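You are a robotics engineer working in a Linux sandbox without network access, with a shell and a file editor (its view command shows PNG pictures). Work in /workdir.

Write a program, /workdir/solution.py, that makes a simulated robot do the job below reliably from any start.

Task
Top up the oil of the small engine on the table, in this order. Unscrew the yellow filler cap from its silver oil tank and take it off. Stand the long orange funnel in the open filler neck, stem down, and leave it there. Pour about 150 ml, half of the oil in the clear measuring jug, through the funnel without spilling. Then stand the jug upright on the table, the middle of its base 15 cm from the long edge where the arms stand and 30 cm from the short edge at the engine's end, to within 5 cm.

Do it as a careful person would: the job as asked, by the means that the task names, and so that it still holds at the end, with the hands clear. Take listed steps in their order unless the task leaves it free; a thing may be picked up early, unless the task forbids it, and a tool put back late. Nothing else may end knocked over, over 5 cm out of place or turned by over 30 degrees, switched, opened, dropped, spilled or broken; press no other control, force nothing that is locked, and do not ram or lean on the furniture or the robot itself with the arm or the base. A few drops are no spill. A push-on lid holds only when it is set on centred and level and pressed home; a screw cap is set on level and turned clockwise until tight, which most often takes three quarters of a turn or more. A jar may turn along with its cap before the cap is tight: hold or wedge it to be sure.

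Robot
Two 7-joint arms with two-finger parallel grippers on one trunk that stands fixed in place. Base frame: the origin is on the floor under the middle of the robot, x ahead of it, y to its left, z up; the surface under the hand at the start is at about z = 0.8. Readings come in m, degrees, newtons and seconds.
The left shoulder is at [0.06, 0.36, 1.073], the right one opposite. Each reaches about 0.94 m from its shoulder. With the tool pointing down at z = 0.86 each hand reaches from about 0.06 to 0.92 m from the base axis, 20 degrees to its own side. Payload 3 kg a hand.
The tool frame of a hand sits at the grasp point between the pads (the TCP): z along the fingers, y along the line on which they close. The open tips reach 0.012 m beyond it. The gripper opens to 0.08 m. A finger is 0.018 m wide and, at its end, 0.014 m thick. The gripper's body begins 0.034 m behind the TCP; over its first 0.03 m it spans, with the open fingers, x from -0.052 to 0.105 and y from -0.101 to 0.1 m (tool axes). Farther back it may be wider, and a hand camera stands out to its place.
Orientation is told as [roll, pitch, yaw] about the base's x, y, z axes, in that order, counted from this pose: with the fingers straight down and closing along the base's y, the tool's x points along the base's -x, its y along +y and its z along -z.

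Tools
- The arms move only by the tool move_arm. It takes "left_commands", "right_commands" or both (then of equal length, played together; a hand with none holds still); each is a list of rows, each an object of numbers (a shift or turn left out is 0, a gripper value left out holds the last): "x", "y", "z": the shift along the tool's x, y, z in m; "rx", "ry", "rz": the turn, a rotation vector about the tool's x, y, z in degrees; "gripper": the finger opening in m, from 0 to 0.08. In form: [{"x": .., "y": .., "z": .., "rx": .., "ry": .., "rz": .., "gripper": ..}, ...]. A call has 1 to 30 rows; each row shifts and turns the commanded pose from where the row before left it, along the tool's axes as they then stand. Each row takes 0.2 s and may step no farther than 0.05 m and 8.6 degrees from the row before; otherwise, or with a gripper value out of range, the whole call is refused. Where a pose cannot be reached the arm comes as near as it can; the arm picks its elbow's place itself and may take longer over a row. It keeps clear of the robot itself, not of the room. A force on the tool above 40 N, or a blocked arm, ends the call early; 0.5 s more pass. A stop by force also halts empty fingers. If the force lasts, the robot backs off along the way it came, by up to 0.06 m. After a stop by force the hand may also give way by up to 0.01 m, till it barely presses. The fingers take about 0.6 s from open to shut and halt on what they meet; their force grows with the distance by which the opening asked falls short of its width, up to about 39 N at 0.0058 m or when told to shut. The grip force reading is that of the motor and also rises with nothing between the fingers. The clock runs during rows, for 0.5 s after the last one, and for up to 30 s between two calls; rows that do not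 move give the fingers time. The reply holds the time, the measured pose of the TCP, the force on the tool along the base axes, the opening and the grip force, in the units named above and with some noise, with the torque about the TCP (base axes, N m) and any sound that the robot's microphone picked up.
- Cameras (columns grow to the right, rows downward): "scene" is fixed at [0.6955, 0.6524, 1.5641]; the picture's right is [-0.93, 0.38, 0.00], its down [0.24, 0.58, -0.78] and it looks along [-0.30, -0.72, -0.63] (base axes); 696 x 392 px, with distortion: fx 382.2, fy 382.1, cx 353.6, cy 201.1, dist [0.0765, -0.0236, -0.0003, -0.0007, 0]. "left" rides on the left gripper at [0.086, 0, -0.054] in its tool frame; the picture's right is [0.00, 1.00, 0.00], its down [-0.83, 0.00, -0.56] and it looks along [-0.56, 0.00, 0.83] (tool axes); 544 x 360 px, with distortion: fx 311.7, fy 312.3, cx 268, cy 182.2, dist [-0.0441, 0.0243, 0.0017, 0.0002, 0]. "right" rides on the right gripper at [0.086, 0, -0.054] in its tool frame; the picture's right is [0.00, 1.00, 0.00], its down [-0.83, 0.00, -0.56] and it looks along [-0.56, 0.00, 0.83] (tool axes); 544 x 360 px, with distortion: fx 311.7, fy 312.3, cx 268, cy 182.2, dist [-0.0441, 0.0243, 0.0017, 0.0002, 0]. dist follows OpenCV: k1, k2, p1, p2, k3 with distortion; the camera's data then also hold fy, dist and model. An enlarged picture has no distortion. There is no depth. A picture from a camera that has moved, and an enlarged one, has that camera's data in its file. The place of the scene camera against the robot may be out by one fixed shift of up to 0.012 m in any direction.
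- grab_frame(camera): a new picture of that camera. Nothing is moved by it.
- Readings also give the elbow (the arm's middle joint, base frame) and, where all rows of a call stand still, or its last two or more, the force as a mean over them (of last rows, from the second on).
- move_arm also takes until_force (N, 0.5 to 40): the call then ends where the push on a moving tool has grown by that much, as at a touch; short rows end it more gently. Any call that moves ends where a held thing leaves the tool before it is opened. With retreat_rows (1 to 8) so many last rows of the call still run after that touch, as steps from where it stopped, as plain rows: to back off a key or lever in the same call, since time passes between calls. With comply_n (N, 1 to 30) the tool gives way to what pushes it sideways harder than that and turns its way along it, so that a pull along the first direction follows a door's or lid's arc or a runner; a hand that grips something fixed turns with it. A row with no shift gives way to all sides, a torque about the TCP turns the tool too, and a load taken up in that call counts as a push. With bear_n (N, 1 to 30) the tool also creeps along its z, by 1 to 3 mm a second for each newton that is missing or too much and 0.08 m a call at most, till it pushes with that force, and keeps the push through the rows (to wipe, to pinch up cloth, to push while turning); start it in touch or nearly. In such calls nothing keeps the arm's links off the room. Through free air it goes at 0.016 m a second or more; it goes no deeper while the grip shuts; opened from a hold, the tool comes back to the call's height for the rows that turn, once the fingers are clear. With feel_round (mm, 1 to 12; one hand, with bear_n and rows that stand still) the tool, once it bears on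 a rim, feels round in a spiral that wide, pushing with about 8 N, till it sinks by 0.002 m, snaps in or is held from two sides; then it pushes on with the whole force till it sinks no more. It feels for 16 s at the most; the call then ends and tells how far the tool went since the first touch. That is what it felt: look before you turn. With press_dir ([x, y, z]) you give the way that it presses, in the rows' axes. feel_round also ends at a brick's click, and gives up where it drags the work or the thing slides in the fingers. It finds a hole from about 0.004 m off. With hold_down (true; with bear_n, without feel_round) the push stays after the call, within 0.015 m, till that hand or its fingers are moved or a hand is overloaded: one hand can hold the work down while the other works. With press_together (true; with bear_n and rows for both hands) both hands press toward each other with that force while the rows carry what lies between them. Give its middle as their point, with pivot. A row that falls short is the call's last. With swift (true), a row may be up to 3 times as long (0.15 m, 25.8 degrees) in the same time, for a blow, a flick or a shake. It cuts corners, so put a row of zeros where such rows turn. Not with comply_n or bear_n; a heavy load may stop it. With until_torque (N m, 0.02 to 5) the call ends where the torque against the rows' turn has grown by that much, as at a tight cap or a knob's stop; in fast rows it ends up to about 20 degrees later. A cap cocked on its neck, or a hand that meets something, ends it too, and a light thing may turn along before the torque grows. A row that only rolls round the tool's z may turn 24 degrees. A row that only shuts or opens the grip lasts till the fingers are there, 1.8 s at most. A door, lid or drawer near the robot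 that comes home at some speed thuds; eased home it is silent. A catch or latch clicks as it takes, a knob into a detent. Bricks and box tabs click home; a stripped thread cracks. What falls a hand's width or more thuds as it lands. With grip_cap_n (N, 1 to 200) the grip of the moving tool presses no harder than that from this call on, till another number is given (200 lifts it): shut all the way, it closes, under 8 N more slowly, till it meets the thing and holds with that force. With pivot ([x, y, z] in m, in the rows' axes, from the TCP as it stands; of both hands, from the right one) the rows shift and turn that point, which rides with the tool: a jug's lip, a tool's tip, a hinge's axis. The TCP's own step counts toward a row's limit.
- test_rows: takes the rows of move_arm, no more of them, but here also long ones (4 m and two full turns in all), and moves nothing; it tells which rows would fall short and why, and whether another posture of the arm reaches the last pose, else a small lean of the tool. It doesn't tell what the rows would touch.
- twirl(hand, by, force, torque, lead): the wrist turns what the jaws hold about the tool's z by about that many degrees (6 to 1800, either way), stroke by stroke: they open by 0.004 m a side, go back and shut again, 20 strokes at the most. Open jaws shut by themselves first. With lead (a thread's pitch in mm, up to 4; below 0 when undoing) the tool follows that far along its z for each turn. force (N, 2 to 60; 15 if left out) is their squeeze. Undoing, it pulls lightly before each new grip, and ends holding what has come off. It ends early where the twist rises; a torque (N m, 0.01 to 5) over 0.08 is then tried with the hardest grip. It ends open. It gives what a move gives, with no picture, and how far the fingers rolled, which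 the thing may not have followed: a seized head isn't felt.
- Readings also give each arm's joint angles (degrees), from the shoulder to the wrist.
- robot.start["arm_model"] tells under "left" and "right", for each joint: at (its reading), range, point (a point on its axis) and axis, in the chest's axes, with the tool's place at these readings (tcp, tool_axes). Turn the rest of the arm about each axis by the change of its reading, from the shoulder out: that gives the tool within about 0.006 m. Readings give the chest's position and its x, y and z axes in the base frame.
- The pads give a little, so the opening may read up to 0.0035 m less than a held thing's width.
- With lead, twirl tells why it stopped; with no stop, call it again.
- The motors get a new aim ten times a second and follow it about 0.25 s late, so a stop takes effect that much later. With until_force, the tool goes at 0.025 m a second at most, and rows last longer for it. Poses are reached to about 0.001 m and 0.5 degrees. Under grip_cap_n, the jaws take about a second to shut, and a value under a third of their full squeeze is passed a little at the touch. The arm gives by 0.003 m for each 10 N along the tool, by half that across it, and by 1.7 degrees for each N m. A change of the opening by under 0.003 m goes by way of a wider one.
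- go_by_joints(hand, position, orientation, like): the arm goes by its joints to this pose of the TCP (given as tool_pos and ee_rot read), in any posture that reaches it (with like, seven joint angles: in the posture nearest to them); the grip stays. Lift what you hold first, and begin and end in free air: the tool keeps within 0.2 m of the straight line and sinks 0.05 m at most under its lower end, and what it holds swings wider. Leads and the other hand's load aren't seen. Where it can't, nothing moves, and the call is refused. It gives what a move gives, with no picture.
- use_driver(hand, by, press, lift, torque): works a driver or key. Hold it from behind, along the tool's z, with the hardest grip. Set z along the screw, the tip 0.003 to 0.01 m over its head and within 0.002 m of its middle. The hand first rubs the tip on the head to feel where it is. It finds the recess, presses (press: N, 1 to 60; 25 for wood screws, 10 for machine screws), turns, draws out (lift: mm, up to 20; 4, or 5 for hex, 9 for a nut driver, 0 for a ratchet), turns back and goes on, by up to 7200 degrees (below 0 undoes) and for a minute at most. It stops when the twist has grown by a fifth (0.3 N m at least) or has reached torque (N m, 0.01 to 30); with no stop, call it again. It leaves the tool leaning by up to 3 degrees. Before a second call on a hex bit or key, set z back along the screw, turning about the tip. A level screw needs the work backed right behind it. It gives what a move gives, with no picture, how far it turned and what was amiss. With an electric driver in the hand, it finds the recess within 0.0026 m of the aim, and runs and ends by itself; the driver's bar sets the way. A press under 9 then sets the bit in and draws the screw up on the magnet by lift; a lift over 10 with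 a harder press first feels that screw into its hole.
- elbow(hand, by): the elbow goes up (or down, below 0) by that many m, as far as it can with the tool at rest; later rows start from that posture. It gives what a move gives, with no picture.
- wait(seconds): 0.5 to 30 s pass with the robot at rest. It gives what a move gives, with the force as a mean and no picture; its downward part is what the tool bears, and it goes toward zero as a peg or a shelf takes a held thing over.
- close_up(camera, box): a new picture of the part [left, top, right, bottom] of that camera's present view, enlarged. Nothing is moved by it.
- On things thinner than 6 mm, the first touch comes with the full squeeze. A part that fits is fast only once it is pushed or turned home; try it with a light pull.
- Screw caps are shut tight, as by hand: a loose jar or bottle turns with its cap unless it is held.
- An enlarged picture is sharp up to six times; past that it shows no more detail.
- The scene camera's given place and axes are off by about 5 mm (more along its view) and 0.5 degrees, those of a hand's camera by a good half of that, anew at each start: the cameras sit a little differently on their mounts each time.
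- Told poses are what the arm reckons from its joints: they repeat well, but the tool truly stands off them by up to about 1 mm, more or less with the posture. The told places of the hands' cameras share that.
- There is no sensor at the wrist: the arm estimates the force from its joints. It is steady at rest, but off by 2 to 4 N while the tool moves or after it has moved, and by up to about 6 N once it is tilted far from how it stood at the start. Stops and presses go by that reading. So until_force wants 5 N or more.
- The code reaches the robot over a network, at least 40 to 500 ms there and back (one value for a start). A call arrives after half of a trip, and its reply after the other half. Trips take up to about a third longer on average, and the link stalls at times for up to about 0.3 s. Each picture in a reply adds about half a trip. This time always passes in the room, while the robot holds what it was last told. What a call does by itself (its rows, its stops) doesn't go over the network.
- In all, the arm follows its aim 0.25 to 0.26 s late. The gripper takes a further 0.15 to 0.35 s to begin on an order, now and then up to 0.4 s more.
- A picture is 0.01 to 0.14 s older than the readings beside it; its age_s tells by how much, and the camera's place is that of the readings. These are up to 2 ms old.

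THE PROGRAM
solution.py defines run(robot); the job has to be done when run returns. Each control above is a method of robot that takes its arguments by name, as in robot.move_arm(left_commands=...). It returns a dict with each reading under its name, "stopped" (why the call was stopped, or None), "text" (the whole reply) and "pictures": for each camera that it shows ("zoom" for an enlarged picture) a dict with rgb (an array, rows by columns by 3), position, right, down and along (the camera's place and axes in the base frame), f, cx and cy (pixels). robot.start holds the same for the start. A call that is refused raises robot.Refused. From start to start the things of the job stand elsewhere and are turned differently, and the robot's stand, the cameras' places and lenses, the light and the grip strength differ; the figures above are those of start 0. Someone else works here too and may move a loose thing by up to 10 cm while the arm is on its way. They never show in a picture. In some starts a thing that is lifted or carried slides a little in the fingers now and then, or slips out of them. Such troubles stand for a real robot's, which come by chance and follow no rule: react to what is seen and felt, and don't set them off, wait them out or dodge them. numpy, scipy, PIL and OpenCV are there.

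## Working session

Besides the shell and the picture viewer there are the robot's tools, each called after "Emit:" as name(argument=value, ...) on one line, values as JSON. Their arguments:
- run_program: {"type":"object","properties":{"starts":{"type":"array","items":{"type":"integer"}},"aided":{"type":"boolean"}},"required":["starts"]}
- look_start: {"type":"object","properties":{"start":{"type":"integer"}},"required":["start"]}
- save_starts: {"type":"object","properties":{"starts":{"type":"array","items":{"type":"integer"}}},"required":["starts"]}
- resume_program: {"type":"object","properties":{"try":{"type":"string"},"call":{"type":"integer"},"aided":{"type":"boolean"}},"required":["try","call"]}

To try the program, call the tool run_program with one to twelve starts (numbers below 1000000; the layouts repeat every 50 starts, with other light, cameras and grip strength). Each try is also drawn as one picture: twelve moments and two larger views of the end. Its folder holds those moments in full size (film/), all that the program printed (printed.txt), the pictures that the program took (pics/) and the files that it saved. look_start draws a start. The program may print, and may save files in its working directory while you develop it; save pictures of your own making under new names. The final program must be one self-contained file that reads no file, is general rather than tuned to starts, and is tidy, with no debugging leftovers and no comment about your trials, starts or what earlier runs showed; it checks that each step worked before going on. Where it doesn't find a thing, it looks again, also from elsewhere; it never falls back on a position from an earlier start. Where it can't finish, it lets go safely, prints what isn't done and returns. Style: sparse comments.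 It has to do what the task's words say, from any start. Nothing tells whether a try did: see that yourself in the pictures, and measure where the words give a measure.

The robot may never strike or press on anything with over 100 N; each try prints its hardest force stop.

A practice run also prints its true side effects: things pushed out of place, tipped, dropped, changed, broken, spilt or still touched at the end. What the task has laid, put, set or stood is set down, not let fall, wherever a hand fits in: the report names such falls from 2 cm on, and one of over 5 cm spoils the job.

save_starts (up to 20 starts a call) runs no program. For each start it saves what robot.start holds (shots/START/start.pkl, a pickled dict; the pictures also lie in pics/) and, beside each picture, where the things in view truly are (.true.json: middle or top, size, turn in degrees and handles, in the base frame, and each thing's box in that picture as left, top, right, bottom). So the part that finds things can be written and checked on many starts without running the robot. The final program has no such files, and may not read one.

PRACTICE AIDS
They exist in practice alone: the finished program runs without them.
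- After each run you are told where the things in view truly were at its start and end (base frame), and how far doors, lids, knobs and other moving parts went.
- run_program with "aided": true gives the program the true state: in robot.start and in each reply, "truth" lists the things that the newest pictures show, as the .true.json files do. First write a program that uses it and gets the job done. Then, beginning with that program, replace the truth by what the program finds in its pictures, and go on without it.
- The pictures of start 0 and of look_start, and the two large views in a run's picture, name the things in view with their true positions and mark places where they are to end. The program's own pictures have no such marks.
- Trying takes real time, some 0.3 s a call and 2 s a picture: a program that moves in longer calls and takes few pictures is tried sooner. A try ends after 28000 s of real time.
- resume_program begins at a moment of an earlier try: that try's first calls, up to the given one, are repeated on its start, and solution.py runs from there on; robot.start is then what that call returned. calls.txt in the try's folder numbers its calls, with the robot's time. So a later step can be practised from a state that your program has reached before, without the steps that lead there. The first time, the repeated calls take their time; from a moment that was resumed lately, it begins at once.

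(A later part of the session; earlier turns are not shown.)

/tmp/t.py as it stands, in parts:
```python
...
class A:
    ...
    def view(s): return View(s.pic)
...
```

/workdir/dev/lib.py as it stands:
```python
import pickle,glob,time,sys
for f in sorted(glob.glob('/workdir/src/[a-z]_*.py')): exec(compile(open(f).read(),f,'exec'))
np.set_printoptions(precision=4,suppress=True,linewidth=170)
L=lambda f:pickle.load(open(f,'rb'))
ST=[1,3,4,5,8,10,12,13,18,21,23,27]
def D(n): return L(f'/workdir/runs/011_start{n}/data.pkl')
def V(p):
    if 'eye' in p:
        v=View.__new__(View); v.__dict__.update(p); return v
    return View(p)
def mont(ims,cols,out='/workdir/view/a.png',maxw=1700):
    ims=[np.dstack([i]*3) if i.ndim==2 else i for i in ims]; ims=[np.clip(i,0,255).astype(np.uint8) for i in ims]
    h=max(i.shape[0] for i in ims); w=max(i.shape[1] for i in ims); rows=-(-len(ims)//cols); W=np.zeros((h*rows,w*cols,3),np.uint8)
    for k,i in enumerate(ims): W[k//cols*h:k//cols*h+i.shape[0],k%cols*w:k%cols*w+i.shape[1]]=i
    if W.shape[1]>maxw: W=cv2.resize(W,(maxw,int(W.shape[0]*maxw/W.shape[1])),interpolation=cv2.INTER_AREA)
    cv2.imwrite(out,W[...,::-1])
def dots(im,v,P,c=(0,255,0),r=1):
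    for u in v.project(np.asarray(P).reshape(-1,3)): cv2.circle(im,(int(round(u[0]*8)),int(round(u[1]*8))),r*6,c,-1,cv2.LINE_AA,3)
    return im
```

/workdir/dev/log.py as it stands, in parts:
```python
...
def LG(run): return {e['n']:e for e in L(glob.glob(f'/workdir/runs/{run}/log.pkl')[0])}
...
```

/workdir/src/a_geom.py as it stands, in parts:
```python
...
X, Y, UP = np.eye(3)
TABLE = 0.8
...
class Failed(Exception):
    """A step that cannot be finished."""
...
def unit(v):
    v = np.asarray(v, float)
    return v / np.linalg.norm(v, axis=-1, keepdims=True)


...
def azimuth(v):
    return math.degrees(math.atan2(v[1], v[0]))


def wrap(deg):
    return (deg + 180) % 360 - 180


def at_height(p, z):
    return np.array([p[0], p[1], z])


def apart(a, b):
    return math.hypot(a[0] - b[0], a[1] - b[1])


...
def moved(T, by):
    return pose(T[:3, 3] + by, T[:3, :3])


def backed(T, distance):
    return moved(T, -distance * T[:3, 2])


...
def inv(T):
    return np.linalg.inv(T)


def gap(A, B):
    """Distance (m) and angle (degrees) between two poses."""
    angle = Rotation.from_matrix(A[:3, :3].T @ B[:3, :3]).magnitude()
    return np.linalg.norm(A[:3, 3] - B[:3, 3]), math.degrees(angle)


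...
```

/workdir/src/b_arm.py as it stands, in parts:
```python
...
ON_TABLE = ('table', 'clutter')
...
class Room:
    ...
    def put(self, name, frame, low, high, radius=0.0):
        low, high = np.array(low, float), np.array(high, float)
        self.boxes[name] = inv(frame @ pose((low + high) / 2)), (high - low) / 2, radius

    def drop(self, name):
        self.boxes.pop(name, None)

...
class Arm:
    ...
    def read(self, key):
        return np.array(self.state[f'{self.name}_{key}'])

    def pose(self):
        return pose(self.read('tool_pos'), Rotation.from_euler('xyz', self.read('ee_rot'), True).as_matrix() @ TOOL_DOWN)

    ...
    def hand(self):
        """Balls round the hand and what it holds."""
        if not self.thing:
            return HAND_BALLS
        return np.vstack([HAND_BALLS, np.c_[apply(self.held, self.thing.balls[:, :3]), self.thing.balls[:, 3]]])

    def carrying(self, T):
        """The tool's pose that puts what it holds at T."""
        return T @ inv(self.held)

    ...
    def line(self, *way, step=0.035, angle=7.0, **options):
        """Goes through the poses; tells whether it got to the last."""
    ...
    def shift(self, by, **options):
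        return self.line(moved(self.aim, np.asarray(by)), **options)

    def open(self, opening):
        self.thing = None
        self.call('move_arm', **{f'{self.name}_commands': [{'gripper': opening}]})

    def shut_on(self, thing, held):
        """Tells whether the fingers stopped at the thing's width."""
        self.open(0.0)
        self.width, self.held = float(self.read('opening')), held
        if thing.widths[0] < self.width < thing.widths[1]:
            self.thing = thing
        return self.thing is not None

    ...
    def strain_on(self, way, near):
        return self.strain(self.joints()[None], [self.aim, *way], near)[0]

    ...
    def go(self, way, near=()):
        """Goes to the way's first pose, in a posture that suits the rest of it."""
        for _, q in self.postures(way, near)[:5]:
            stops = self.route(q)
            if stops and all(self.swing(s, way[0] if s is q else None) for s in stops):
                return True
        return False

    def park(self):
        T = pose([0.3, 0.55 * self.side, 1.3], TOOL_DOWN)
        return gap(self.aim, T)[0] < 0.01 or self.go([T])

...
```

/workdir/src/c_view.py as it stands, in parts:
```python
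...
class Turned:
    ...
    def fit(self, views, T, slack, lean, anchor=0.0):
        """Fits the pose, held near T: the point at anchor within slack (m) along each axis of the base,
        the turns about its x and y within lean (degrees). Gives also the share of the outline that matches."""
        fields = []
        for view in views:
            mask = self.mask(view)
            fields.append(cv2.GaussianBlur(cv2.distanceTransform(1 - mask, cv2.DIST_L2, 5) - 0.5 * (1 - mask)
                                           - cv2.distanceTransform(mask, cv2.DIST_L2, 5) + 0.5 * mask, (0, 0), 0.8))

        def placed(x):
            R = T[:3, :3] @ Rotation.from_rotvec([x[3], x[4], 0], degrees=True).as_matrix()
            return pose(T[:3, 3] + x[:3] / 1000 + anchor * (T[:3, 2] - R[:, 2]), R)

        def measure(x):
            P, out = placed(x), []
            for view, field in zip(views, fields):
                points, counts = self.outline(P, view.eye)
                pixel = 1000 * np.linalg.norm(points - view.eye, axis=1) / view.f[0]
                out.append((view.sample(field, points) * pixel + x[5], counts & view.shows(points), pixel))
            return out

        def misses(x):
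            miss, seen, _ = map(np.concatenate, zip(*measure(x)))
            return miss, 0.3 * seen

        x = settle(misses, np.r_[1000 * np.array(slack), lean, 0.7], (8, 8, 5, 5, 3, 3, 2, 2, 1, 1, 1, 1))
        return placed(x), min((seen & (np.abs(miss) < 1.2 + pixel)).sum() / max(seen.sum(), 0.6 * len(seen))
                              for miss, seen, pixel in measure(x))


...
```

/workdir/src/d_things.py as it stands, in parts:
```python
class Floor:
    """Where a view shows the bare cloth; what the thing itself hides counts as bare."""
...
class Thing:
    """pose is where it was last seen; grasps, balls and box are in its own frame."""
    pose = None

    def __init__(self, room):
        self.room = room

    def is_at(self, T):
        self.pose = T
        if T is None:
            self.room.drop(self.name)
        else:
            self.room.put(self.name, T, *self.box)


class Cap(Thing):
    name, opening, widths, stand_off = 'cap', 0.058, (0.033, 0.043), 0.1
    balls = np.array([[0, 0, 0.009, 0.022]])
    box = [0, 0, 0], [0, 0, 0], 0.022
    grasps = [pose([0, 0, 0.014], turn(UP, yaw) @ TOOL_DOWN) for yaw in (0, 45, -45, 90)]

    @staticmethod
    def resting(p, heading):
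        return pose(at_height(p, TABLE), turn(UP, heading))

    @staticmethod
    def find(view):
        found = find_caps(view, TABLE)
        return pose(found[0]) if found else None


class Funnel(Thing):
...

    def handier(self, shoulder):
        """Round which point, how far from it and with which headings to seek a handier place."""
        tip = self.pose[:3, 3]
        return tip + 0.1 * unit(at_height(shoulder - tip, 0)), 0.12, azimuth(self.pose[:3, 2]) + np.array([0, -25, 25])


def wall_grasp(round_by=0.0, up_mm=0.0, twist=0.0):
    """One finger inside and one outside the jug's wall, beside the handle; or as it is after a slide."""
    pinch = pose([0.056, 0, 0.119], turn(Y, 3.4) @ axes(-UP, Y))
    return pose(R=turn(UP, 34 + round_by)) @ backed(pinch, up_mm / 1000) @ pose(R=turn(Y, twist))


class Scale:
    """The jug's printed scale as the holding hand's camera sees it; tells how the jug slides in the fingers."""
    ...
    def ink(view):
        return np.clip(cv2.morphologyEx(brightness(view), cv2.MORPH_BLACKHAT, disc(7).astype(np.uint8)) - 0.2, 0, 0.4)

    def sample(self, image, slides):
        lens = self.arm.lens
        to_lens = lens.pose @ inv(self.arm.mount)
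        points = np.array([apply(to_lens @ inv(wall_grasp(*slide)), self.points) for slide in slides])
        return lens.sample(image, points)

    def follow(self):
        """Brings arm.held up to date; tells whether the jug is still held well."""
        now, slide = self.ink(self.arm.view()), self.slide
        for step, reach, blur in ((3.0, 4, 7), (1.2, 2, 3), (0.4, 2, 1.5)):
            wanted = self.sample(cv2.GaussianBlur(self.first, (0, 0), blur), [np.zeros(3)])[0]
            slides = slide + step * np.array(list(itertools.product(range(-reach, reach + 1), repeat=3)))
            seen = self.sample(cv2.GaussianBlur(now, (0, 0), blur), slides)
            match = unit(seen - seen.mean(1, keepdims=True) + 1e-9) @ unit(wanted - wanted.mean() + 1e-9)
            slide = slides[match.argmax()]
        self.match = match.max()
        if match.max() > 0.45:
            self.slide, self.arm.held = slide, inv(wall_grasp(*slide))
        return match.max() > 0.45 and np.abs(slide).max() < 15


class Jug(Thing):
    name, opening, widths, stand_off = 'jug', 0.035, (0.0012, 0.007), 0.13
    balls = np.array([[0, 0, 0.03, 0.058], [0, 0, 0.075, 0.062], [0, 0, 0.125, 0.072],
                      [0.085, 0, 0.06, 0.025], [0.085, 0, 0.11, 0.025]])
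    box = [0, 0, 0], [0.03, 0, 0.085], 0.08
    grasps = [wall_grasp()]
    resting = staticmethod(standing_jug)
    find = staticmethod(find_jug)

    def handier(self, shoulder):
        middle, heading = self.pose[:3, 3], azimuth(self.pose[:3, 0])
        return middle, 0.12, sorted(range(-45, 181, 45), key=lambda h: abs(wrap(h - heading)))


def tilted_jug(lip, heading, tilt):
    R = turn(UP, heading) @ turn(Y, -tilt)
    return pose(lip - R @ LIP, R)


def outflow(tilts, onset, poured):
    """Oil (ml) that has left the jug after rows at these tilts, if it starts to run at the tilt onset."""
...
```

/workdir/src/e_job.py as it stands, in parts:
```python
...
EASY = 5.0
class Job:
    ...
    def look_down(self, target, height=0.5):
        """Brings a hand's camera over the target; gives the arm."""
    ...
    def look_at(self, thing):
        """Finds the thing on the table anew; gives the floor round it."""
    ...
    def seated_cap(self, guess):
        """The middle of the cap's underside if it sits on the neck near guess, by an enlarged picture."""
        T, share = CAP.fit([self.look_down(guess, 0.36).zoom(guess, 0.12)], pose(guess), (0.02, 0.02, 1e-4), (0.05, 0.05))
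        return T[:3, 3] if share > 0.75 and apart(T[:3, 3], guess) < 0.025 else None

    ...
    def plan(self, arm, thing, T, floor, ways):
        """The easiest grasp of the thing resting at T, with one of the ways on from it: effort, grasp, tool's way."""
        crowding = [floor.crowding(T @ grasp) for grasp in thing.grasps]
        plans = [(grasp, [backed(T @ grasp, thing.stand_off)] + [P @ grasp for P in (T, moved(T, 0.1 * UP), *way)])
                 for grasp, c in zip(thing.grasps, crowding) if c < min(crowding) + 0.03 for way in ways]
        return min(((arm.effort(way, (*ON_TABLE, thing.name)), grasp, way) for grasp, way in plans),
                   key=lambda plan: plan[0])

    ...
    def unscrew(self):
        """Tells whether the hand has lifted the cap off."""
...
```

```bash
cd /workdir && cat src/e_job.py
```

```text
# ---------------------------------------------------------------- the job

NECK_TOP = TABLE + 0.227
FUNNEL_SEAT = TABLE + 0.152
SIGHT_GLASS = np.array([-0.063, 0.0355, -0.12])
ML_PER_M = 10400
WANTED = 150
ONSET = 59.85
EASY = 5.0


class Job:
    def __init__(self, robot):
        state = dict(robot.start)
        self.room = Room()
        self.left, self.right = (Arm(robot, state, self.room, name) for name in ('left', 'right'))
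        self.left.other, self.right.other = self.right, self.left
        self.cap, self.funnel, self.jug = Cap(self.room), Funnel(self.room), Jug(self.room)
        self.neck = self.goal = self.goal_floor = None
        self.posts = []
        self.poured = 0.0

    # Looking about.

    def overviews(self):
        for x, y in ((0, 0), (-0.07, -0.17), (0.04, 0.17)):
            for ahead, target in ((0.38, 0.38), (0.52, 0.75)):
                for arm in (self.right, self.left):
                    eye = np.array([ahead + x, 0.25 * arm.side + y, TABLE + 0.62])
                    sight = [eye], np.array([target + x, eye[1], TABLE]), [X + UP]
                    if arm.look_from(*sight) or arm.other.park() and arm.look_from(*sight):
                        yield arm.view()

    def search(self, find, name):
        for view in self.overviews():
            found = find(view)
            if found is not None:
                return found
        raise Failed(f'the {name} is not to be seen')

    def look_down(self, target, height=0.5):
        """Brings a hand's camera over the target; gives the arm."""
        for arm in (self.right, self.left):
            out = unit(at_height(target - arm.shoulder, 0))
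            eyes = [target + height * UP - back * out for back in (0.04, 0.14, 0.24)]
            if arm.other.park() and arm.look_from(eyes, target, [out + UP]):
                return arm
        raise Failed('no camera gets over the place')

    def look_at(self, thing):
        """Finds the thing on the table anew; gives the floor round it."""
        for _ in range(3):
            if thing.pose is None:
                thing.is_at(self.search(thing.find, thing.name))
            view = self.look_down(at_height(apply(thing.pose, thing.balls[:, :3]).mean(0), TABLE)).view()
            thing.is_at(thing.find(view))
            if thing.pose is not None:
                return Floor(view, thing)
        raise Failed(f'the {thing.name} is not to be seen')

    def survey(self):
        self.room.put('engine', pose(), [0.55, -2, 0], [2, 2, TABLE + 0.4])
        corner, caps = None, []
        for count, view in enumerate(self.overviews(), 1):
            corner = find_corner(view) if corner is None else corner
            for thing in (self.jug, self.funnel):
                if thing.pose is None:
                    thing.is_at(thing.find(view))
            caps += find_caps(view, CAP_SEAT)
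            while count >= 4 and caps and self.neck is None:
                self.neck = self.seated_cap(caps.pop(0))
            if corner is not None and self.neck is not None:
                break
        else:
            raise Failed('the filler cap is not to be seen' if self.neck is None else "the table's corner is not to be seen")
        self.goal = apply(corner, [0.15, 0.3, 0])
        base = pose(at_height(self.neck, TABLE))
        self.room.put('engine', base, [0.07, -0.25, 0], [0.3, 0.12, 0.39])
        self.room.put('tank', base, [-0.1, -0.28, 0], [0.07, 0.08, 0.2])
        self.room.put('neck', base, [0, 0, 0], [0, 0, 0.21], 0.02)
        self.right.park()
        self.posts = [self.take_post(sides) for sides in ((145, 135, 155), (95, 105))]
        self.left.park()

    def seated_cap(self, guess):
        """The middle of the cap's underside if it sits on the neck near guess, by an enlarged picture."""
        T, share = CAP.fit([self.look_down(guess, 0.36).zoom(guess, 0.12)], pose(guess), (0.02, 0.02, 1e-4), (0.05, 0.05))
        return T[:3, 3] if share > 0.75 and apart(T[:3, 3], guess) < 0.025 else None

    def take_post(self, sides):
        """A pose from which the left camera watches the neck, and where the neck seems to be from there."""
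        eyes = [self.neck + reach * az(side) + 0.09 * UP for side in sides for reach in (0.36, 0.3)]
        if self.left.look_from(eyes, self.neck, [UP, -UP]):
            T, share = CAP.fit([self.left.zoom(self.neck, 0.1)], pose(self.neck), (0.008, 0.008, 0.008), (0.05, 0.05))
            if share > 0.7:
                return self.left.aim, T[:3, 3]
        raise Failed('the filler neck cannot be watched')

    def watch(self, post, target, span):
        T, seeming = post
        if gap(self.left.aim, T)[0] > 1e-4 and not self.left.go([T]):
            raise Failed('the filler neck cannot be watched')
        view = self.left.zoom(target, span)
        view.eye += self.neck - seeming
        return view

    # Picking up and setting down.

    def places(self, thing, floor, wish, reach, headings):
        """Resting poses near the wish, those nearest and with most room first."""
        steps = np.linspace(-reach, reach, 9)
        found = []
        for dx, dy, heading in itertools.product(steps, steps, headings):
            T = thing.resting(wish + [dx, dy, 0], heading)
            centres = apply(T, thing.balls[:, :3])
            margin = np.minimum(floor.margin(centres), self.room.distance(centres, ('table', 'clutter', thing.name)))
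            if math.hypot(dx, dy) <= reach:
                found.append((math.hypot(dx, dy) + 10 * max(0, 0.02 - (margin - thing.balls[:, 3]).min()), T))
        return [T for _, T in sorted(found, key=lambda f: f[0])]

    def plan(self, arm, thing, T, floor, ways):
        """The easiest grasp of the thing resting at T, with one of the ways on from it: effort, grasp, tool's way."""
        crowding = [floor.crowding(T @ grasp) for grasp in thing.grasps]
        plans = [(grasp, [backed(T @ grasp, thing.stand_off)] + [P @ grasp for P in (T, moved(T, 0.1 * UP), *way)])
                 for grasp, c in zip(thing.grasps, crowding) if c < min(crowding) + 0.03 for way in ways]
        return min(((arm.effort(way, (*ON_TABLE, thing.name)), grasp, way) for grasp, way in plans),
                   key=lambda plan: plan[0])

    def take(self, arm, thing, grasp, way):
        """Looks once more from near by and grips the thing; tells whether it holds it."""
        arm.open(thing.opening)
        if not arm.go(way, (*ON_TABLE, thing.name)):
            return False
        expected = thing.pose
        thing.is_at(thing.find(arm.view()))
        if thing.pose is not None and (np.array(gap(expected, thing.pose)) < (0.03, 15)).all():
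            T = thing.pose @ grasp
            if (arm.line(backed(T, thing.stand_off), backed(T, 0.06), step=0.02)
                    and arm.line(T, until_force=8) and arm.shut_on(thing, inv(grasp))):
                self.room.drop(thing.name)
                return True
            arm.open(thing.opening)
            arm.line(backed(arm.aim, thing.stand_off), step=0.02)
        return False

    def set_down(self, arm, places, floor):
        """Sets what the hand holds on one of the places; the earlier ones are preferred."""
        thing = arm.thing

        def way(place):
            T = arm.carrying(place)
            return [moved(T, max(0.1, arm.aim[2, 3] - T[2, 3]) * UP), moved(T, 0.03 * UP), T]

        costs = [min(50, arm.strain_on(way(T), ON_TABLE)) + 10 * floor.crowding(arm.carrying(T)) + i / 20
                 for i, T in enumerate(places)]
        for tries, i in enumerate(np.argsort(costs)[:4]):
            if tries:
                arm.shift(0.1 * UP, step=0.02)
            over, above, T = way(places[i])
            if arm.line(over, above, step=0.025, angle=6):
                arm.line(moved(T, -0.025 * UP), step=0.003, until_force=7)
                if arm.pose()[2, 3] < T[2, 3] + 0.008:
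                    break
        thing.is_at(arm.pose() @ arm.held)
        arm.open(thing.opening)
        arm.line(backed(arm.aim, thing.stand_off), step=0.02)

    def recover(self):
        """After a drop: the hand opens and rises, and the thing counts as lost."""
        for arm in (self.left, self.right):
            if arm.thing:
                print(f'The {arm.thing.name} slipped out of the hand.')
                arm.thing.is_at(None)
                arm.open(0.08)
                arm.shift(max(0.03, TABLE + 0.3 - arm.aim[2, 3]) * UP)

    def fetch(self, thing, ways):
        """Lifts the thing with the right hand; gives the floor round it. One that rests awkwardly is first moved."""
        for _ in range(8):
            floor = self.look_at(thing)
            self.left.park()
            effort, grasp, way = self.plan(self.right, thing, thing.pose, floor, ways)
            if effort > EASY and self.move_aside(thing, floor, ways):
                continue
            self.left.park()
            if effort < math.inf and self.take(self.right, thing, grasp, way):
                self.right.shift(0.1 * UP, step=0.015)
                return floor
        raise Failed(f'the {thing.name} cannot be picked up')

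    def move_aside(self, thing, floor, ways):
        """Has either hand move the thing to where the right one can use it; tells whether it tried."""
        self.right.park()
        start = thing.pose
        places = self.places(thing, floor, *thing.handier(self.right.shoulder))
        good = (T for T in places[:40] if self.plan(self.right, thing, T, floor, ways[:2])[0] < EASY - 1)
        options = [(*self.plan(arm, thing, start, floor, [[moved(T, 0.1 * UP), T]]), arm, T)
                   for T in itertools.islice(good, 8) for arm in (self.right, self.left)]
        costs = [effort + i / 10 + 10 * floor.crowding(way[-1]) for i, (effort, _, way, _, _) in enumerate(options)]
        if min(costs, default=math.inf) == math.inf:
            return False
        _, grasp, way, arm, T = options[np.argmin(costs)]
        if self.take(arm, thing, grasp, way):
            arm.shift(0.1 * UP, step=0.015)
            self.set_down(arm, [T], floor)
        return True

    # The cap.

    def take_cap_off(self):
        wish = at_height(self.neck, TABLE) + [-0.14, 0.16, 0]
        floor = Floor(self.look_down(wish).view())
        places = [T for T in self.places(self.cap, floor, wish, 0.12, (0, 45, -45)) if apart(T[:3, 3], self.goal) > 0.17][:90]
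        for _ in range(4):
            try:
                if self.unscrew():
                    self.right.shift([-0.08, 0, 0.05])
                    self.set_down(self.right, places, floor)
            except Dropped:
                self.recover()
            if self.seated_cap(self.neck) is None:
                return
        raise Failed('the cap does not come off')

    def unscrew(self):
        """Tells whether the hand has lifted the cap off."""
        arm = self.right

        def hold(yaw, rise=0.0):
            return pose(self.neck + (0.012 + rise) * UP, turn(UP, yaw) @ turn(Y, -15) @ TOOL_DOWN)

        arm.open(Cap.opening)
        if not arm.go([backed(hold(0), Cap.stand_off), hold(-30), hold(30)], AT_ENGINE):
            return False
        T, share = CAP.fit([arm.view()], pose(self.neck), (0.01, 0.01, 1e-4), (0.05, 0.05))
        if share > 0.7:
            self.neck = at_height(T[:3, 3], CAP_SEAT)
        if arm.line(backed(hold(-30), 0.04), step=0.02) and arm.line(hold(-30), until_force=8):
            for _ in range(16):
                if not arm.shut_on(self.cap, inv(hold(0)) @ pose(self.neck)):
                    break
                across = arm.aim[:3, 1]
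                self.neck = self.neck + across * (across @ (arm.pose() - arm.aim)[:3, 3])
                arm.line(hold(30))
                level = arm.pose()[2, 3]
                arm.line(hold(30, 0.004))
                if arm.pose()[2, 3] > level + 0.002 and arm.line(hold(30, 0.04), step=0.01, until_force=12):
                    return True
                arm.line(hold(30))
                arm.open(Cap.opening)
                arm.line(hold(-30))
        arm.open(Cap.opening)
        arm.line(backed(arm.aim, Cap.stand_off))
        return False

    # The funnel.

    def stand_funnel(self):
        arm = self.right
        for _ in range(5):
            try:
                floor = self.fetch(self.funnel, [[]])
                arm.shift(0.1 * UP)
                if not self.insert():
                    self.left.park()
                    T = arm.carrying(self.funnel.pose)
                    arm.go([moved(T, 0.2 * UP), T], ON_TABLE)
                    self.set_down(arm, [self.funnel.pose], floor)
                elif self.funnel_stands(self.posts):
                    self.left.park()
                    return
            except Dropped:
                self.recover()
        raise Failed('the funnel does not stand in the neck')

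    def see_funnel(self, T, posts):
        """Its pose near T as the left camera sees it, or None."""
        views = [self.watch(post, apply(T, [0, 0, 0.115]), 0.3) for post in posts]
        T, share = FUNNEL.fit(views, T, (0.01, 0.01, 0.02), (8, 8), anchor=0.13)
        return T if share > 0.5 else None

    def insert(self):
        """Tells whether it has let go of the funnel in the neck."""
        arm = self.right

        def upright(heading, z, aside=(0, 0, 0)):
            R = axes(az(heading), -UP)
            R = turn_onto(R @ arm.held[:3, 2], UP) @ R
            return pose(at_height(self.neck + aside, z) - R @ arm.held[:3, 3], R)

        def way(heading):
            return [upright(heading, NECK_TOP + 0.08, -0.1 * X), upright(heading, NECK_TOP + 0.04),
                    upright(heading, FUNNEL_SEAT)]

        heading = min((55, 45, 65, 35), key=lambda h: arm.effort(way(h), AT_ENGINE) + abs(h - 55) / 20)
        if not arm.go(way(heading), AT_ENGINE):
            return False
        for attempt in range(4):
            arm.line(upright(heading, NECK_TOP + 0.04), step=0.02)
            seen = self.see_funnel(arm.pose() @ arm.held, self.posts if attempt % 2 else self.posts[::-1])
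            if seen is None:
                break
            arm.held = inv(arm.aim) @ seen
            arm.line(upright(heading, NECK_TOP + 0.015), step=0.015)
            arm.line(upright(heading, FUNNEL_SEAT - 0.015), step=0.005, until_force=7)
            if (arm.pose() @ arm.held)[2, 3] < FUNNEL_SEAT + 0.012:
                arm.open(0.07)
                clear = backed(arm.aim, 0.09)
                arm.line(clear, step=0.015)
                arm.line(moved(clear, [-0.08, 0, 0.13]))
                return True
        arm.line(*way(heading)[1::-1], step=0.02)
        return False

    def funnel_stands(self, posts):
        T = self.see_funnel(pose(at_height(self.neck, FUNNEL_SEAT)), posts)
        stands = T is not None and apart(apply(T, [0, 0, 0.075]), self.neck) < 0.008 and T[2, 3] < FUNNEL_SEAT + 0.02
        self.funnel.is_at(T if stands else None)
        return stands

    # The jug.

    def pouring(self, heading, tilt, aside=(0, 0, 0)):
        """The jug's pose with its lip over the funnel; the less it tilts, the higher it has to be."""
        z = FUNNEL_SEAT + FUNNEL.length + 0.034 + 0.0022 * max(0, 60 - tilt)
        return tilted_jug(at_height(self.neck, z) + 0.01 * az(heading) + aside, heading, tilt)

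    def pouring_way(self, heading, rest):
        """From upright beside the engine to its rest over the funnel, and on to the steepest tilt."""
        return [tilted_jug(self.neck + [-0.33, 0.1, 0.14], heading, 0), self.pouring(heading, rest - 6, 0.15 * az(135)),
                self.pouring(heading, rest), self.pouring(heading, 76)]

    def pour_oil(self):
        arm, near = self.right, (*ON_TABLE, 'jug')
        self.goal_floor = Floor(self.look_down(self.goal).view(), self.jug)
        styles = [(heading, rest) for rest in (48, 54) for heading in (45, 55, 35)]
        styles = [style for style in styles
                  if arm.effort([T @ Jug.grasps[0] for T in self.pouring_way(*style)], near) < EASY][:3]
        if not styles:
            raise Failed('the jug cannot be brought over the funnel')
        self.fetch(self.jug, [self.pouring_way(*style) for style in styles])
        heading, rest = min(styles, key=lambda style: arm.strain_on(map(arm.carrying, self.pouring_way(*style)), near))
        way = self.pouring_way(heading, rest)
        if not (arm.line(arm.carrying(way[0]), step=0.025, angle=5)
                and arm.line(*map(arm.carrying, way[1:3]), step=0.015, angle=2.5)):
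            raise Failed('the jug does not get over the funnel')
        self.dose(heading, rest)
        self.left.park()
        arm.line(*map(arm.carrying, way[1::-1]), step=0.02, angle=4)

    def gauge(self):
        tube = self.neck + SIGHT_GLASS
        return read_gauge(self.watch(self.posts[0], tube, 0.1), tube)

    def dose(self, heading, rest):
        """Pours in portions; the sight glass tells what each one gave."""
        arm, onset = self.right, ONSET

        def pulse(tilt):
            ramp = np.linspace(rest, tilt, 8)
            return np.r_[ramp[1:], np.full(14, tilt), ramp[-2::-1]]

        empty = self.gauge()
        for share in (0.65, 1, 1, 1):
            if self.poured > WANTED - 8:
                break
            if not self.funnel_stands(self.posts[:1]):
                raise Failed('the funnel has left the neck')
            lean = at_height(apply(self.funnel.pose, [0, 0, FUNNEL.length]) - self.neck, 0)
            tilts = pulse(min(np.arange(55, 80, 0.1), key=lambda t: abs(outflow(pulse(t), onset, self.poured) - share * WANTED)))
            arm.line(*(arm.carrying(self.pouring(heading, t, lean * min(1, (t - rest) / (60 - rest)))) for t in tilts))
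            arm.call('wait', seconds=1.5)
            level = self.gauge()
            if level is not None and empty is not None:
                onset = min(onset + np.arange(-6, 6, 0.1),
                            key=lambda o: abs(outflow(tilts, o, self.poured) - (level - empty) * ML_PER_M))
            self.poured = outflow(tilts, onset, self.poured)
            print('pulse', max(tilts), empty, level, onset, self.poured)

    def stand_jug(self):
        places = self.places(self.jug, self.goal_floor, self.goal, 0.024, (45, 25, 65, 0, 90, -25, 115, -50))[:48]
        for _ in range(4):
            try:
                if not self.right.thing:
                    self.fetch(self.jug, [[moved(T, 0.1 * UP), T] for T in places[:8]])
                self.set_down(self.right, places, self.goal_floor)
            except Dropped:
                self.recover()
            self.look_at(self.jug)
            if apart(self.jug.pose[:3, 3], self.goal) < 0.034:
                return
        raise Failed('the jug does not stand on its place')

    def withdraw(self):
        for arm in (self.left, self.right):
            arm.park()


def run(robot):
    job = Job(robot)
    steps = [('finding the engine', job.survey), ('taking the cap off', job.take_cap_off),
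             ('standing the funnel in the neck', job.stand_funnel), ('pouring the oil', job.pour_oil),
             ('standing the jug on its place', job.stand_jug)]
    for i, (_, step) in enumerate(steps):
        try:
            step()
        except (Failed, robot.Refused) as why:
            print(f"Not done ({why}): {', '.join(name for name, _ in steps[i:])}.")
            break
    job.withdraw()
```

```bash
cd /workdir && cat dev/hooks.py dev/log.py dev/smoke.py; ls dev runs | head -100
```

```text
# ---- dev hooks
import pickle
np.set_printoptions(precision=4,suppress=True,linewidth=200)
NOFLOW=__NOFLOW__
TR={}; LOG=[]
def _truth(o):
    t=o.get('truth')
    if t is None: return {}
    return {x['name']:x for x in (t['things'] if isinstance(t,dict) else t)}
class Spy:
    def __init__(s,r): s._r=r; s.start=r.start; s.Refused=r.Refused; s.t=0; s.n=0; s.st=dict(r.start); s.tag=''; s.job=None
    def __getattr__(s,name):
        f=getattr(s._r,name)
        def g(**k):
            s.n+=1
            try: o=f(**k)
            except s._r.Refused as e:
                print('  REFUSED',s.n,name,str(e)[:150]); raise
            s.t=o.get('time',s.t); s.st.update(o); tr=_truth(o); TR.update(tr)
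            if o.get('stopped') and not ('until_force' in k and 'force on the tool chan' in o['stopped']): print('  stop',s.n,round(s.t,1),s.tag,name,o['stopped'][:160])
            if 'sound' in o.get('text','').lower() or 'heard' in o.get('text','').lower(): print('  snd',s.n,[l for l in o['text'].split('\n') if 'sound' in l.lower() or 'heard' in l.lower()])
            e=dict(n=s.n,name=name,tag=s.tag,args=k,truth=tr,st={a:b for a,b in s.st.items() if a not in('pictures','arm_model','truth','text')},text=o.get('text'))
            if name in('grab_frame','close_up'): e['pic']=list(o['pictures'].values())[0]
            if s.job: e['held']=s.job.right.held; e['neck']=s.job.neck; e['aim']=s.job.right.aim
            LOG.append(e)
            return o
        return g
SPY=None
def _wrap(cls,name,show=None):
    f=getattr(cls,name)
    def g(self,*a,**k):
        old=SPY.tag; SPY.tag=name; n0=SPY.n
        if isinstance(self,Job): SPY.job=self
        try: r=f(self,*a,**k)
        finally: SPY.tag=old
        if show: print(f'{n0}-{SPY.n} t={SPY.t:.0f} {name}',show(self,r,*a))
        return r
    setattr(cls,name,g)
def _p(T): return None if T is None else (T[:3,3].round(4),round(azimuth(T[:3,0] if T[2,2]>0.9 else T[:3,2])))
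_wrap(Job,'survey')
_wrap(Job,'unscrew',lambda j,r:r)
_wrap(Job,'take',lambda j,r,arm,th,*a:(r,arm.name,th.name,arm.width))
_wrap(Job,'set_down')
_wrap(Job,'move_aside')
_wrap(Job,'see_funnel',lambda j,r,T,*a:None if r is None else ((r[:3,3]-T[:3,3])*1000).round(1).tolist()+[round(math.degrees(math.acos(min(1,r[2,2]))),1)])
_wrap(Job,'insert',lambda j,r:r)
for _n in('gauge','look_at','seated_cap','take_post','dose','stand_jug','pour_oil','take_cap_off','stand_funnel'): _wrap(Job,_n)
if NOFLOW:
    def _dose(self,heading,rest):
        print('gauge',heading,rest,self.gauge(),self.funnel_stands(self.posts[:1])); self.right.view(); self.right.call('wait',seconds=5); self.right.view(); self.poured=150
    Job.dose=_dose
_line=Arm.line
def _l(self,*way,**k):
    r=_line(self,*way,**k)
    if not r and 'until_force' not in k: print('  short',SPY.n,SPY.tag,self.name,np.round(gap(self.pose(),way[-1]),3),self.read('joint angles'))
    if self.thing and PEEK and 'until_force' not in k and SPY.tag!='unscrew': self.view()
    return r
Arm.line=_l
PEEK=__PEEK__
_run=run
def run(robot):
    global SPY
    SPY=Spy(robot)
    try: _run(SPY)
    finally:
        print('end',SPY.n,SPY.t)
        if __SAVE__: pickle.dump(LOG,open('log.pkl','wb'))
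exec(open('/workdir/dev/lib.py').read())
def LG(run): return {e['n']:e for e in L(glob.glob(f'/workdir/runs/{run}/log.pkl')[0])}
def show(run,a,b,h='right'):
    g=LG(run)
    for n in range(a,b+1):
        e=g.get(n)
        if e: s=e['st']; print(n,e['name'],e['tag'],round(s['time'],1),s[h+'_tool_pos'],s[h+'_ee_rot'],s[h+'_joint angles'],'el',s[h+'_elbow'],'F',s[h+'_force'],s[h+'_opening'],(s['stopped'] or '')[:40])
def inhand(run):
    g=LG(run); prev={}
    for n,e in g.items():
        s=e['st']
        for name in ('oil filler cap','long funnel','measuring jug'):
            t=e['truth'].get(name)
            if not t: continue
            c=np.array(t['centre'])
            for h in ('left','right'):
                T=pose(s[h+'_tool_pos'],Rotation.from_euler('xyz',s[h+'_ee_rot'],True).as_matrix()@TOOL_DOWN)
                if s[h+'_grip_force']>10 and np.linalg.norm(c-T[:3,3])<0.12:
                    loc=apply(inv(T),c)*1000
                    if (h,name) in prev and (np.abs(prev[h,name]-loc).max()<2.5 or e['tag']=='unscrew'): break
                    prev[h,name]=loc; print(n,round(s['time']),e['tag'],h,name,loc.round(0),'yaw-rel',round(wrap(t['yaw']-azimuth(T[:3,0]))),'tilt',t.get('tilt'),'tool',round(math.degrees(math.acos(-T[2,2]))),'w',s[h+'_opening']); break
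            else:
                if name in prev and np.linalg.norm(prev[name]-c)>0.003: print(n,round(s['time']),e['tag'],'   free',name,c,t['yaw'],t.get('tilt'))
                prev[name]=c
exec(open('/workdir/dev/lib.py').read()); exec(open('/workdir/dev/fake.py').read())
import sys
class F2(Fake):
    def move_arm(s,left_commands=None,right_commands=None,**k):
        h='left' if left_commands else 'right'; rows=left_commands or right_commands
        if 'gripper' in rows[0] and rows[0]['gripper']==0: rows=[dict(gripper=s.w)]
        o=Fake.move_arm(s,**{h+'_commands':rows}); return o
    def wait(s,seconds): return dict(s.st)
def go(n,jug=None,verbose=True):
    r=F2(n); T={t['name']:t for t in r.start['truth']}; cap=np.array(T['oil filler cap']['centre']); neck=at_height(cap,CAP_SEAT)
    j=T['measuring jug']; J=standing_jug(np.array(j['centre'])-0.0155*az(j['yaw']),j['yaw']) if jug is None else jug(neck)
    job=Job(r); W=dict(jug=J,funnel=lying_funnel(neck+[-0.221,0.35,0],28))
    g=globals(); g['find_corner']=lambda v:pose(at_height(neck+[-0.525,-0.28,0],TABLE)); g['find_caps']=lambda v,z:[neck]
    job.jug.find=lambda v:W['jug']; job.funnel.find=lambda v:W['funnel']
    Turned.fit=lambda s,views,T,*a,**k:(T,1.0)
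    st=dict(off=False); job.seated_cap=lambda g_:None if st['off'] else neck
    Floor.margin=lambda s,p:np.full(len(p),0.2); g['read_gauge']=lambda v,t:None
    so=Arm.__dict__.get('_so',Arm.shut_on); Arm._so=so
    def shut(s,th,held):
        r.w=np.mean(th.widths); st['off']=True; return so(s,th,held)
    Arm.shut_on=shut
    sd=job.set_down
    def set_down(arm,pl,fl):
        th=arm.thing; sd(arm,pl,fl); W[th.name]=P=min(pl,key=lambda T:gap(T,th.pose)[0]+gap(T,th.pose)[1]/500); th.is_at(P); print('   set',arm.name,th.name,P[:3,3],round(azimuth(P[:3,0 if th.name!='funnel' else 2])))
    job.set_down=set_down
    pl=job.plan
    def plan(arm,th,T,fl,ways):
        o=pl(arm,th,T,fl,ways)
        if T is th.pose and (len(ways)>1 or not ways[0]): print('   plan',th.name,T[:3,3],round(azimuth(T[:3,0])),round(o[0],1))
        return o
    job.plan=plan
    t=time.time()
    for f in (job.survey,job.take_cap_off,job.stand_funnel,job.pour_oil,job.stand_jug,job.withdraw):
        try: f()
        except Failed as e: print('   FAILED',f.__name__,e); break
    print(n,neck,'moves',r.moves,round(time.time()-t,1))
if __name__=='__main__':
    for n in map(int,sys.argv[1:]): go(n)
dev:
base.py
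e1.py
e2.py
e3.py
e4.py
e5.py
e6.py
e7.py
e8.py
fake.py
hooks.py
kin.py
lib.py
log.py
m1.py
model.py
mont.py
off.py
score.py
smoke.py
study1.py
study2.py
summ.py
t1.py

runs:
003_start0
004_start3
005_start3
006_start6
007_start0
008_start0
009_start0
010_start0
011_start1
011_start10
011_start12
011_start13
011_start18
011_start21
011_start23
011_start27
011_start3
011_start4
011_start5
011_start8
012_start1
012_start12
012_start3
013_start4
013_start5
013_start51
013_start53
013_start62
013_start8
```

```bash
cd /workdir && cat dev/lib.py | head -30 && cat > /tmp/edit.py <<'EOF'
import re
def sub(path,a,b,n=1):
    s=open(path).read(); assert s.count(a)>=1,(path,a); assert n!=1 or s.count(a)==1,(path,a,s.count(a)); open(path,'w').write(s.replace(a,b))
def block(path,start,end,new):
    s=open(path).read(); i=s.index(start); j=s.index(end,i+1) if end else len(s); open(path,'w').write(s[:i]+new+s[j:])
EOF
cp /tmp/edit.py dev/edit.py
python3 - <<'EOF'
exec(open('/workdir/dev/log.py').read())
for r in ['013_start4','013_start53']:
    g=LG(r)
    for n,e in g.items():
        if e['tag'] in('insert','see_funnel','set_down','take') and e['name']=='move_arm' and 'until_force' in e['args']:
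            s=e['st']; h='right' if 'right_commands' in e['args'] else 'left'
            print(r,n,e['tag'],len(e['args'][h+'_commands']),s[h+'_tool_pos'],s[h+'_force'],(s['stopped'] or '')[:150])
EOF
```

```text
import pickle,glob,time,sys
for f in sorted(glob.glob('/workdir/src/[a-z]_*.py')): exec(compile(open(f).read(),f,'exec'))
np.set_printoptions(precision=4,suppress=True,linewidth=170)
L=lambda f:pickle.load(open(f,'rb'))
ST=[1,3,4,5,8,10,12,13,18,21,23,27]
def D(n): return L(f'/workdir/runs/011_start{n}/data.pkl')
def V(p):
    if 'eye' in p:
        v=View.__new__(View); v.__dict__.update(p); return v
    return View(p)
def mont(ims,cols,out='/workdir/view/a.png',maxw=1700):
    ims=[np.dstack([i]*3) if i.ndim==2 else i for i in ims]; ims=[np.clip(i,0,255).astype(np.uint8) for i in ims]
    h=max(i.shape[0] for i in ims); w=max(i.shape[1] for i in ims); rows=-(-len(ims)//cols); W=np.zeros((h*rows,w*cols,3),np.uint8)
    for k,i in enumerate(ims): W[k//cols*h:k//cols*h+i.shape[0],k%cols*w:k%cols*w+i.shape[1]]=i
    if W.shape[1]>maxw: W=cv2.resize(W,(maxw,int(W.shape[0]*maxw/W.shape[1])),interpolation=cv2.INTER_AREA)
    cv2.imwrite(out,W[...,::-1])
def dots(im,v,P,c=(0,255,0),r=1):
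    for u in v.project(np.asarray(P).reshape(-1,3)): cv2.circle(im,(int(round(u[0]*8)),int(round(u[1]*8))),r*6,c,-1,cv2.LINE_AA,3)
    return im
013_start4 69 set_down 19 [0.5257, -0.0097, 0.8141] [1.9, -1.3, -0.2] stopped in row 12 (right hand): the force on the tool passed its limit at 40 N (the readings are from after the stop); the commanded pose is now the m
013_start4 81 take 2 [0.5884, 0.2384, 0.8264] [1.0, -1.2, -0.2] 
013_start4 96 insert 21 [0.7002, -0.1719, 1.0766] [-4.7, 0.1, -2.0] stopped in row 21 (right hand): the force on the tool changed by as much as was asked; the commanded pose now lies on the row's line, as far along as 
013_start4 113 take 2 [0.2836, 0.1688, 0.9191] [-1.9, -0.8, 0.6] 
013_start4 135 set_down 19 [0.3389, -0.0849, 0.9202] [0.6, -0.4, -1.4] stopped in row 13 (right hand): the force on the tool changed by as much as was asked; the commanded pose now lies on the row's line, as far along as 
013_start53 63 set_down 19 [0.7189, 0.0224, 0.8146] [2.3, 1.5, -0.8] stopped in row 12 (right hand): the force on the tool changed by as much as was asked; the commanded pose now lies on the row's line, as far along as 
013_start53 76 take 2 [0.6899, 0.2395, 0.8274] [-3.3, -1.0, 2.6] 
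013_start53 82 set_down 19 [0.652, 0.1674, 0.8266] [-1.9, -1.4, 2.6] stopped in row 13 (left hand): the force on the tool changed by as much as was asked; the commanded pose now lies on the row's line, as far along as t
013_start53 92 take 2 [0.6503, 0.1726, 0.8268] [0.3, 2.0, 2.0] 
013_start53 108 insert 21 [0.7989, -0.1722, 1.0797] [0.2, 0.8, 0.8] stopped in row 20 (right hand): the force on the tool changed by as much as was asked; the commanded pose now lies on the row's line, as far along as 
013_start53 125 take 2 [0.4351, -0.0193, 0.9189] [2.0, 0.2, -1.8] 
013_start53 146 set_down 19 [0.4422, -0.0853, 0.92] [1.4, -0.1, -3.4] stopped in row 13 (right hand): the force on the tool changed by as much as was asked; the commanded pose now lies on the row's line, as far along as 
```

```bash
cd /workdir && cat > /tmp/p1.py <<'EOF'
exec(open('/workdir/dev/edit.py').read())
C,Dd,E='/workdir/src/c_view.py','/workdir/src/d_things.py','/workdir/src/e_job.py'
sub(C,"max(seen.sum(), 0.6 * len(seen))","max(seen.sum(), 0.5 * len(seen))")
sub(Dd,'''            self.room.put(self.name, T, *self.box)

''','''            self.room.put(self.name, T, *self.box)

    def handier(self, shoulder):
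        """Round which point, how far from it and with which headings to seek a handier place."""
        p = self.pose[:3, 3]
        return p + 0.1 * unit(at_height(shoulder - p, 0)), 0.12, azimuth(self.pose[:3, 2]) + np.array([0, -25, 25])

    def gripped(self, arm):
        """Tells whether the hand has shut on it as planned."""
        return True

    def follow(self):
        """Takes note of a slide in the fingers; tells whether it is still held well."""
        return True

''')
block(Dd,'''
    def handier(self, shoulder):
        """Round which point, how far from it and with which headings to seek a handier place."""
        tip''','\n\ndef wall_grasp','')
block(Dd,'''    def follow(self):
        """Brings arm.held''','class Jug(Thing)','''    def follow(self):
        now, slide = self.ink(self.arm.view()), self.slide
        for step, reach, blur in ((3.0, 4, 7), (1.2, 2, 3), (0.4, 2, 1.5)):
            wanted = self.sample(cv2.GaussianBlur(self.first, (0, 0), blur), [np.zeros(3)])[0]
            slides = slide + step * np.array(list(itertools.product(range(-reach, reach + 1), repeat=3)))
            seen = self.sample(cv2.GaussianBlur(now, (0, 0), blur), slides)
            match = unit(seen - seen.mean(1, keepdims=True) + 1e-9) @ unit(wanted - wanted.mean() + 1e-9)
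            slide = slides[match.argmax()]
        if match.max() > 0.45 and np.abs(slide - self.slide).max() > 0.7:
            self.slide, self.arm.held = slide, inv(wall_grasp(*slide))
        return match.max() > 0.45 and np.abs(slide).max() < 15


''')
sub(Dd,'''key=lambda h: abs(wrap(h - heading)))
''','''key=lambda h: abs(wrap(h - heading)))

    def gripped(self, arm):
        self.scale = Scale(arm)
        return abs(self.scale.middle - 90) < 11

    def follow(self):
        return self.scale.follow()
''')
sub(Dd,'''    pose = None

    def __init__''','''    pose = floor = None

    def __init__''')
sub(E,"EASY = 5.0","EASY, HARD = 3.0, 5.0")
sub(E,'''        self.poured = 0.0
''','''        self.poured, self.level_before = 0.0, None
''')
sub(E,'''"""Finds the thing on the table anew; gives the floor round it."""''','''"""Finds the thing on the table anew, and the floor round it."""''')
sub(E,'''                return Floor(view, thing)
''','''                thing.floor = Floor(view, thing)
                return
''')
block(E,"    def plan(self","    # The cap.",'''    def plan(self, arm, thing, T, ways):
        """The easiest grasp of the thing resting at T, with one of the ways on from it: effort, grasp, tool's way."""
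        crowding = [thing.floor.crowding(T @ grasp) for grasp in thing.grasps]
        plans = [(grasp, [backed(T @ grasp, thing.stand_off)] + [P @ grasp for P in (T, moved(T, 0.1 * UP), *way)])
                 for grasp, c in zip(thing.grasps, crowding) if c < min(crowding) + 0.03 for way in ways]
        return min(((arm.effort(way, (*ON_TABLE, thing.name)), grasp, way) for grasp, way in plans),
                   key=lambda plan: plan[0])

    def take(self, arm, thing, grasp, way):
        """Looks once more from near by, grips the thing and lifts it; tells whether it holds it."""
        arm.open(thing.opening)
        if not arm.go(way, (*ON_TABLE, thing.name)):
            return False
        expected = thing.pose
        thing.is_at(thing.find(arm.view()))
        if thing.pose is not None and (np.array(gap(expected, thing.pose)) < (0.03, 15)).all():
            T = thing.pose @ grasp
            if (arm.line(backed(T, thing.stand_off), backed(T, 0.07), step=0.02) and arm.line(T, until_force=8)
                    and arm.shut_on(thing, inv(grasp)) and thing.gripped(arm)):
                self.room.drop(thing.name)
                arm.shift(0.1 * UP, step=0.015)
                return True
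            arm.open(thing.opening)
            arm.line(backed(arm.aim, thing.stand_off), step=0.02)
        return False

    def set_down(self, arm, places, floor):
        """Sets what the hand holds on one of the places; the earlier ones are preferred."""
        thing = arm.thing

        def way(place):
            T = arm.carrying(place)
            return [moved(T, max(0.1, arm.aim[2, 3] - T[2, 3]) * UP), moved(T, 0.04 * UP), T]

        thing.follow()
        costs = [min(50, arm.strain_on(way(T), ON_TABLE)) + 10 * floor.crowding(arm.carrying(T)) + i / 20
                 for i, T in enumerate(places)]
        for tries, i in enumerate(np.argsort(costs)[:4]):
            if tries:
                arm.shift(0.1 * UP, step=0.02)
            if arm.line(*way(places[i])[:2], step=0.025, angle=6):
                thing.follow()
                T = arm.carrying(places[i])
                arm.line(moved(T, 0.022 * UP), step=0.01, angle=3)
                arm.line(moved(T, -0.022 * UP), step=0.0015, until_force=7)
                if arm.pose()[2, 3] < T[2, 3] + 0.008:
                    break
        thing.is_at(arm.pose() @ arm.held)
        arm.open(thing.opening)
        arm.line(backed(arm.aim, thing.stand_off), step=0.02)

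    def put_back(self, arm):
        thing = arm.thing
        arm.other.park()
        if thing is self.funnel:
            T = arm.carrying(thing.pose)
            arm.go([moved(T, 0.2 * UP), T], ON_TABLE)
        self.set_down(arm, [thing.pose], thing.floor)

    def recover(self):
        """After a drop: the hand opens and rises, and the thing counts as lost."""
        for arm in (self.left, self.right):
            if arm.thing:
                print(f'The {arm.thing.name} slipped out of the hand.')
                arm.thing.is_at(None)
                arm.open(0.08)
                arm.shift(max(0.03, TABLE + 0.3 - arm.aim[2, 3]) * UP)

    def fetch(self, thing, ways):
        """Lifts the thing with the right hand. One that rests awkwardly is first moved."""
        for tries in range(8):
            self.look_at(thing)
            self.left.park()
            effort, grasp, way = self.plan(self.right, thing, thing.pose, ways)
            if effort > (EASY if tries == 0 else HARD) and self.move_aside(thing, ways):
                continue
            self.left.park()
            if effort < math.inf and self.take(self.right, thing, grasp, way):
                return
        raise Failed(f'the {thing.name} cannot be picked up')

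    def move_aside(self, thing, ways):
        """Has either hand move the thing to where the right one can use it; tells whether it tried."""
        self.right.park()
        places = self.places(thing, thing.floor, *thing.handier(self.right.shoulder))
        good = (T for T in places[:40] if self.plan(self.right, thing, T, ways[:2])[0] < EASY)
        options = [(*self.plan(arm, thing, thing.pose, [[moved(T, 0.1 * UP), T]]), arm, T)
                   for T in itertools.islice(good, 8) for arm in (self.right, self.left)]
        costs = [effort + i / 10 + 10 * thing.floor.crowding(way[-1]) for i, (effort, _, way, _, _) in enumerate(options)]
        if min(costs, default=math.inf) == math.inf:
            return False
        _, grasp, way, arm, T = options[np.argmin(costs)]
        if self.take(arm, thing, grasp, way):
            self.set_down(arm, [T], thing.floor)
        return True

''')
block(E,"        for _ in range(4):\n            try:\n                if self.unscrew","    def unscrew",'''        self.cap.pose, self.cap.floor = places[0], floor
        for _ in range(6):
            try:
                if self.seated_cap(self.neck) is None:
                    self.cap.is_at(Cap.find(self.look_down(self.goal).view()) if self.cap.pose is None else self.cap.pose)
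                    if self.cap.pose is None or apart(self.cap.pose[:3, 3], self.goal) > 0.15:
                        return
                    self.fetch(self.cap, [[]])
                elif self.unscrew():
                    self.right.shift([-0.08, 0, 0.05])
                if self.right.thing:
                    self.set_down(self.right, places, floor)
            except Dropped:
                self.recover()
        raise Failed('the cap does not come off')

''')
EOF
echo
```

```text
(no output)
```

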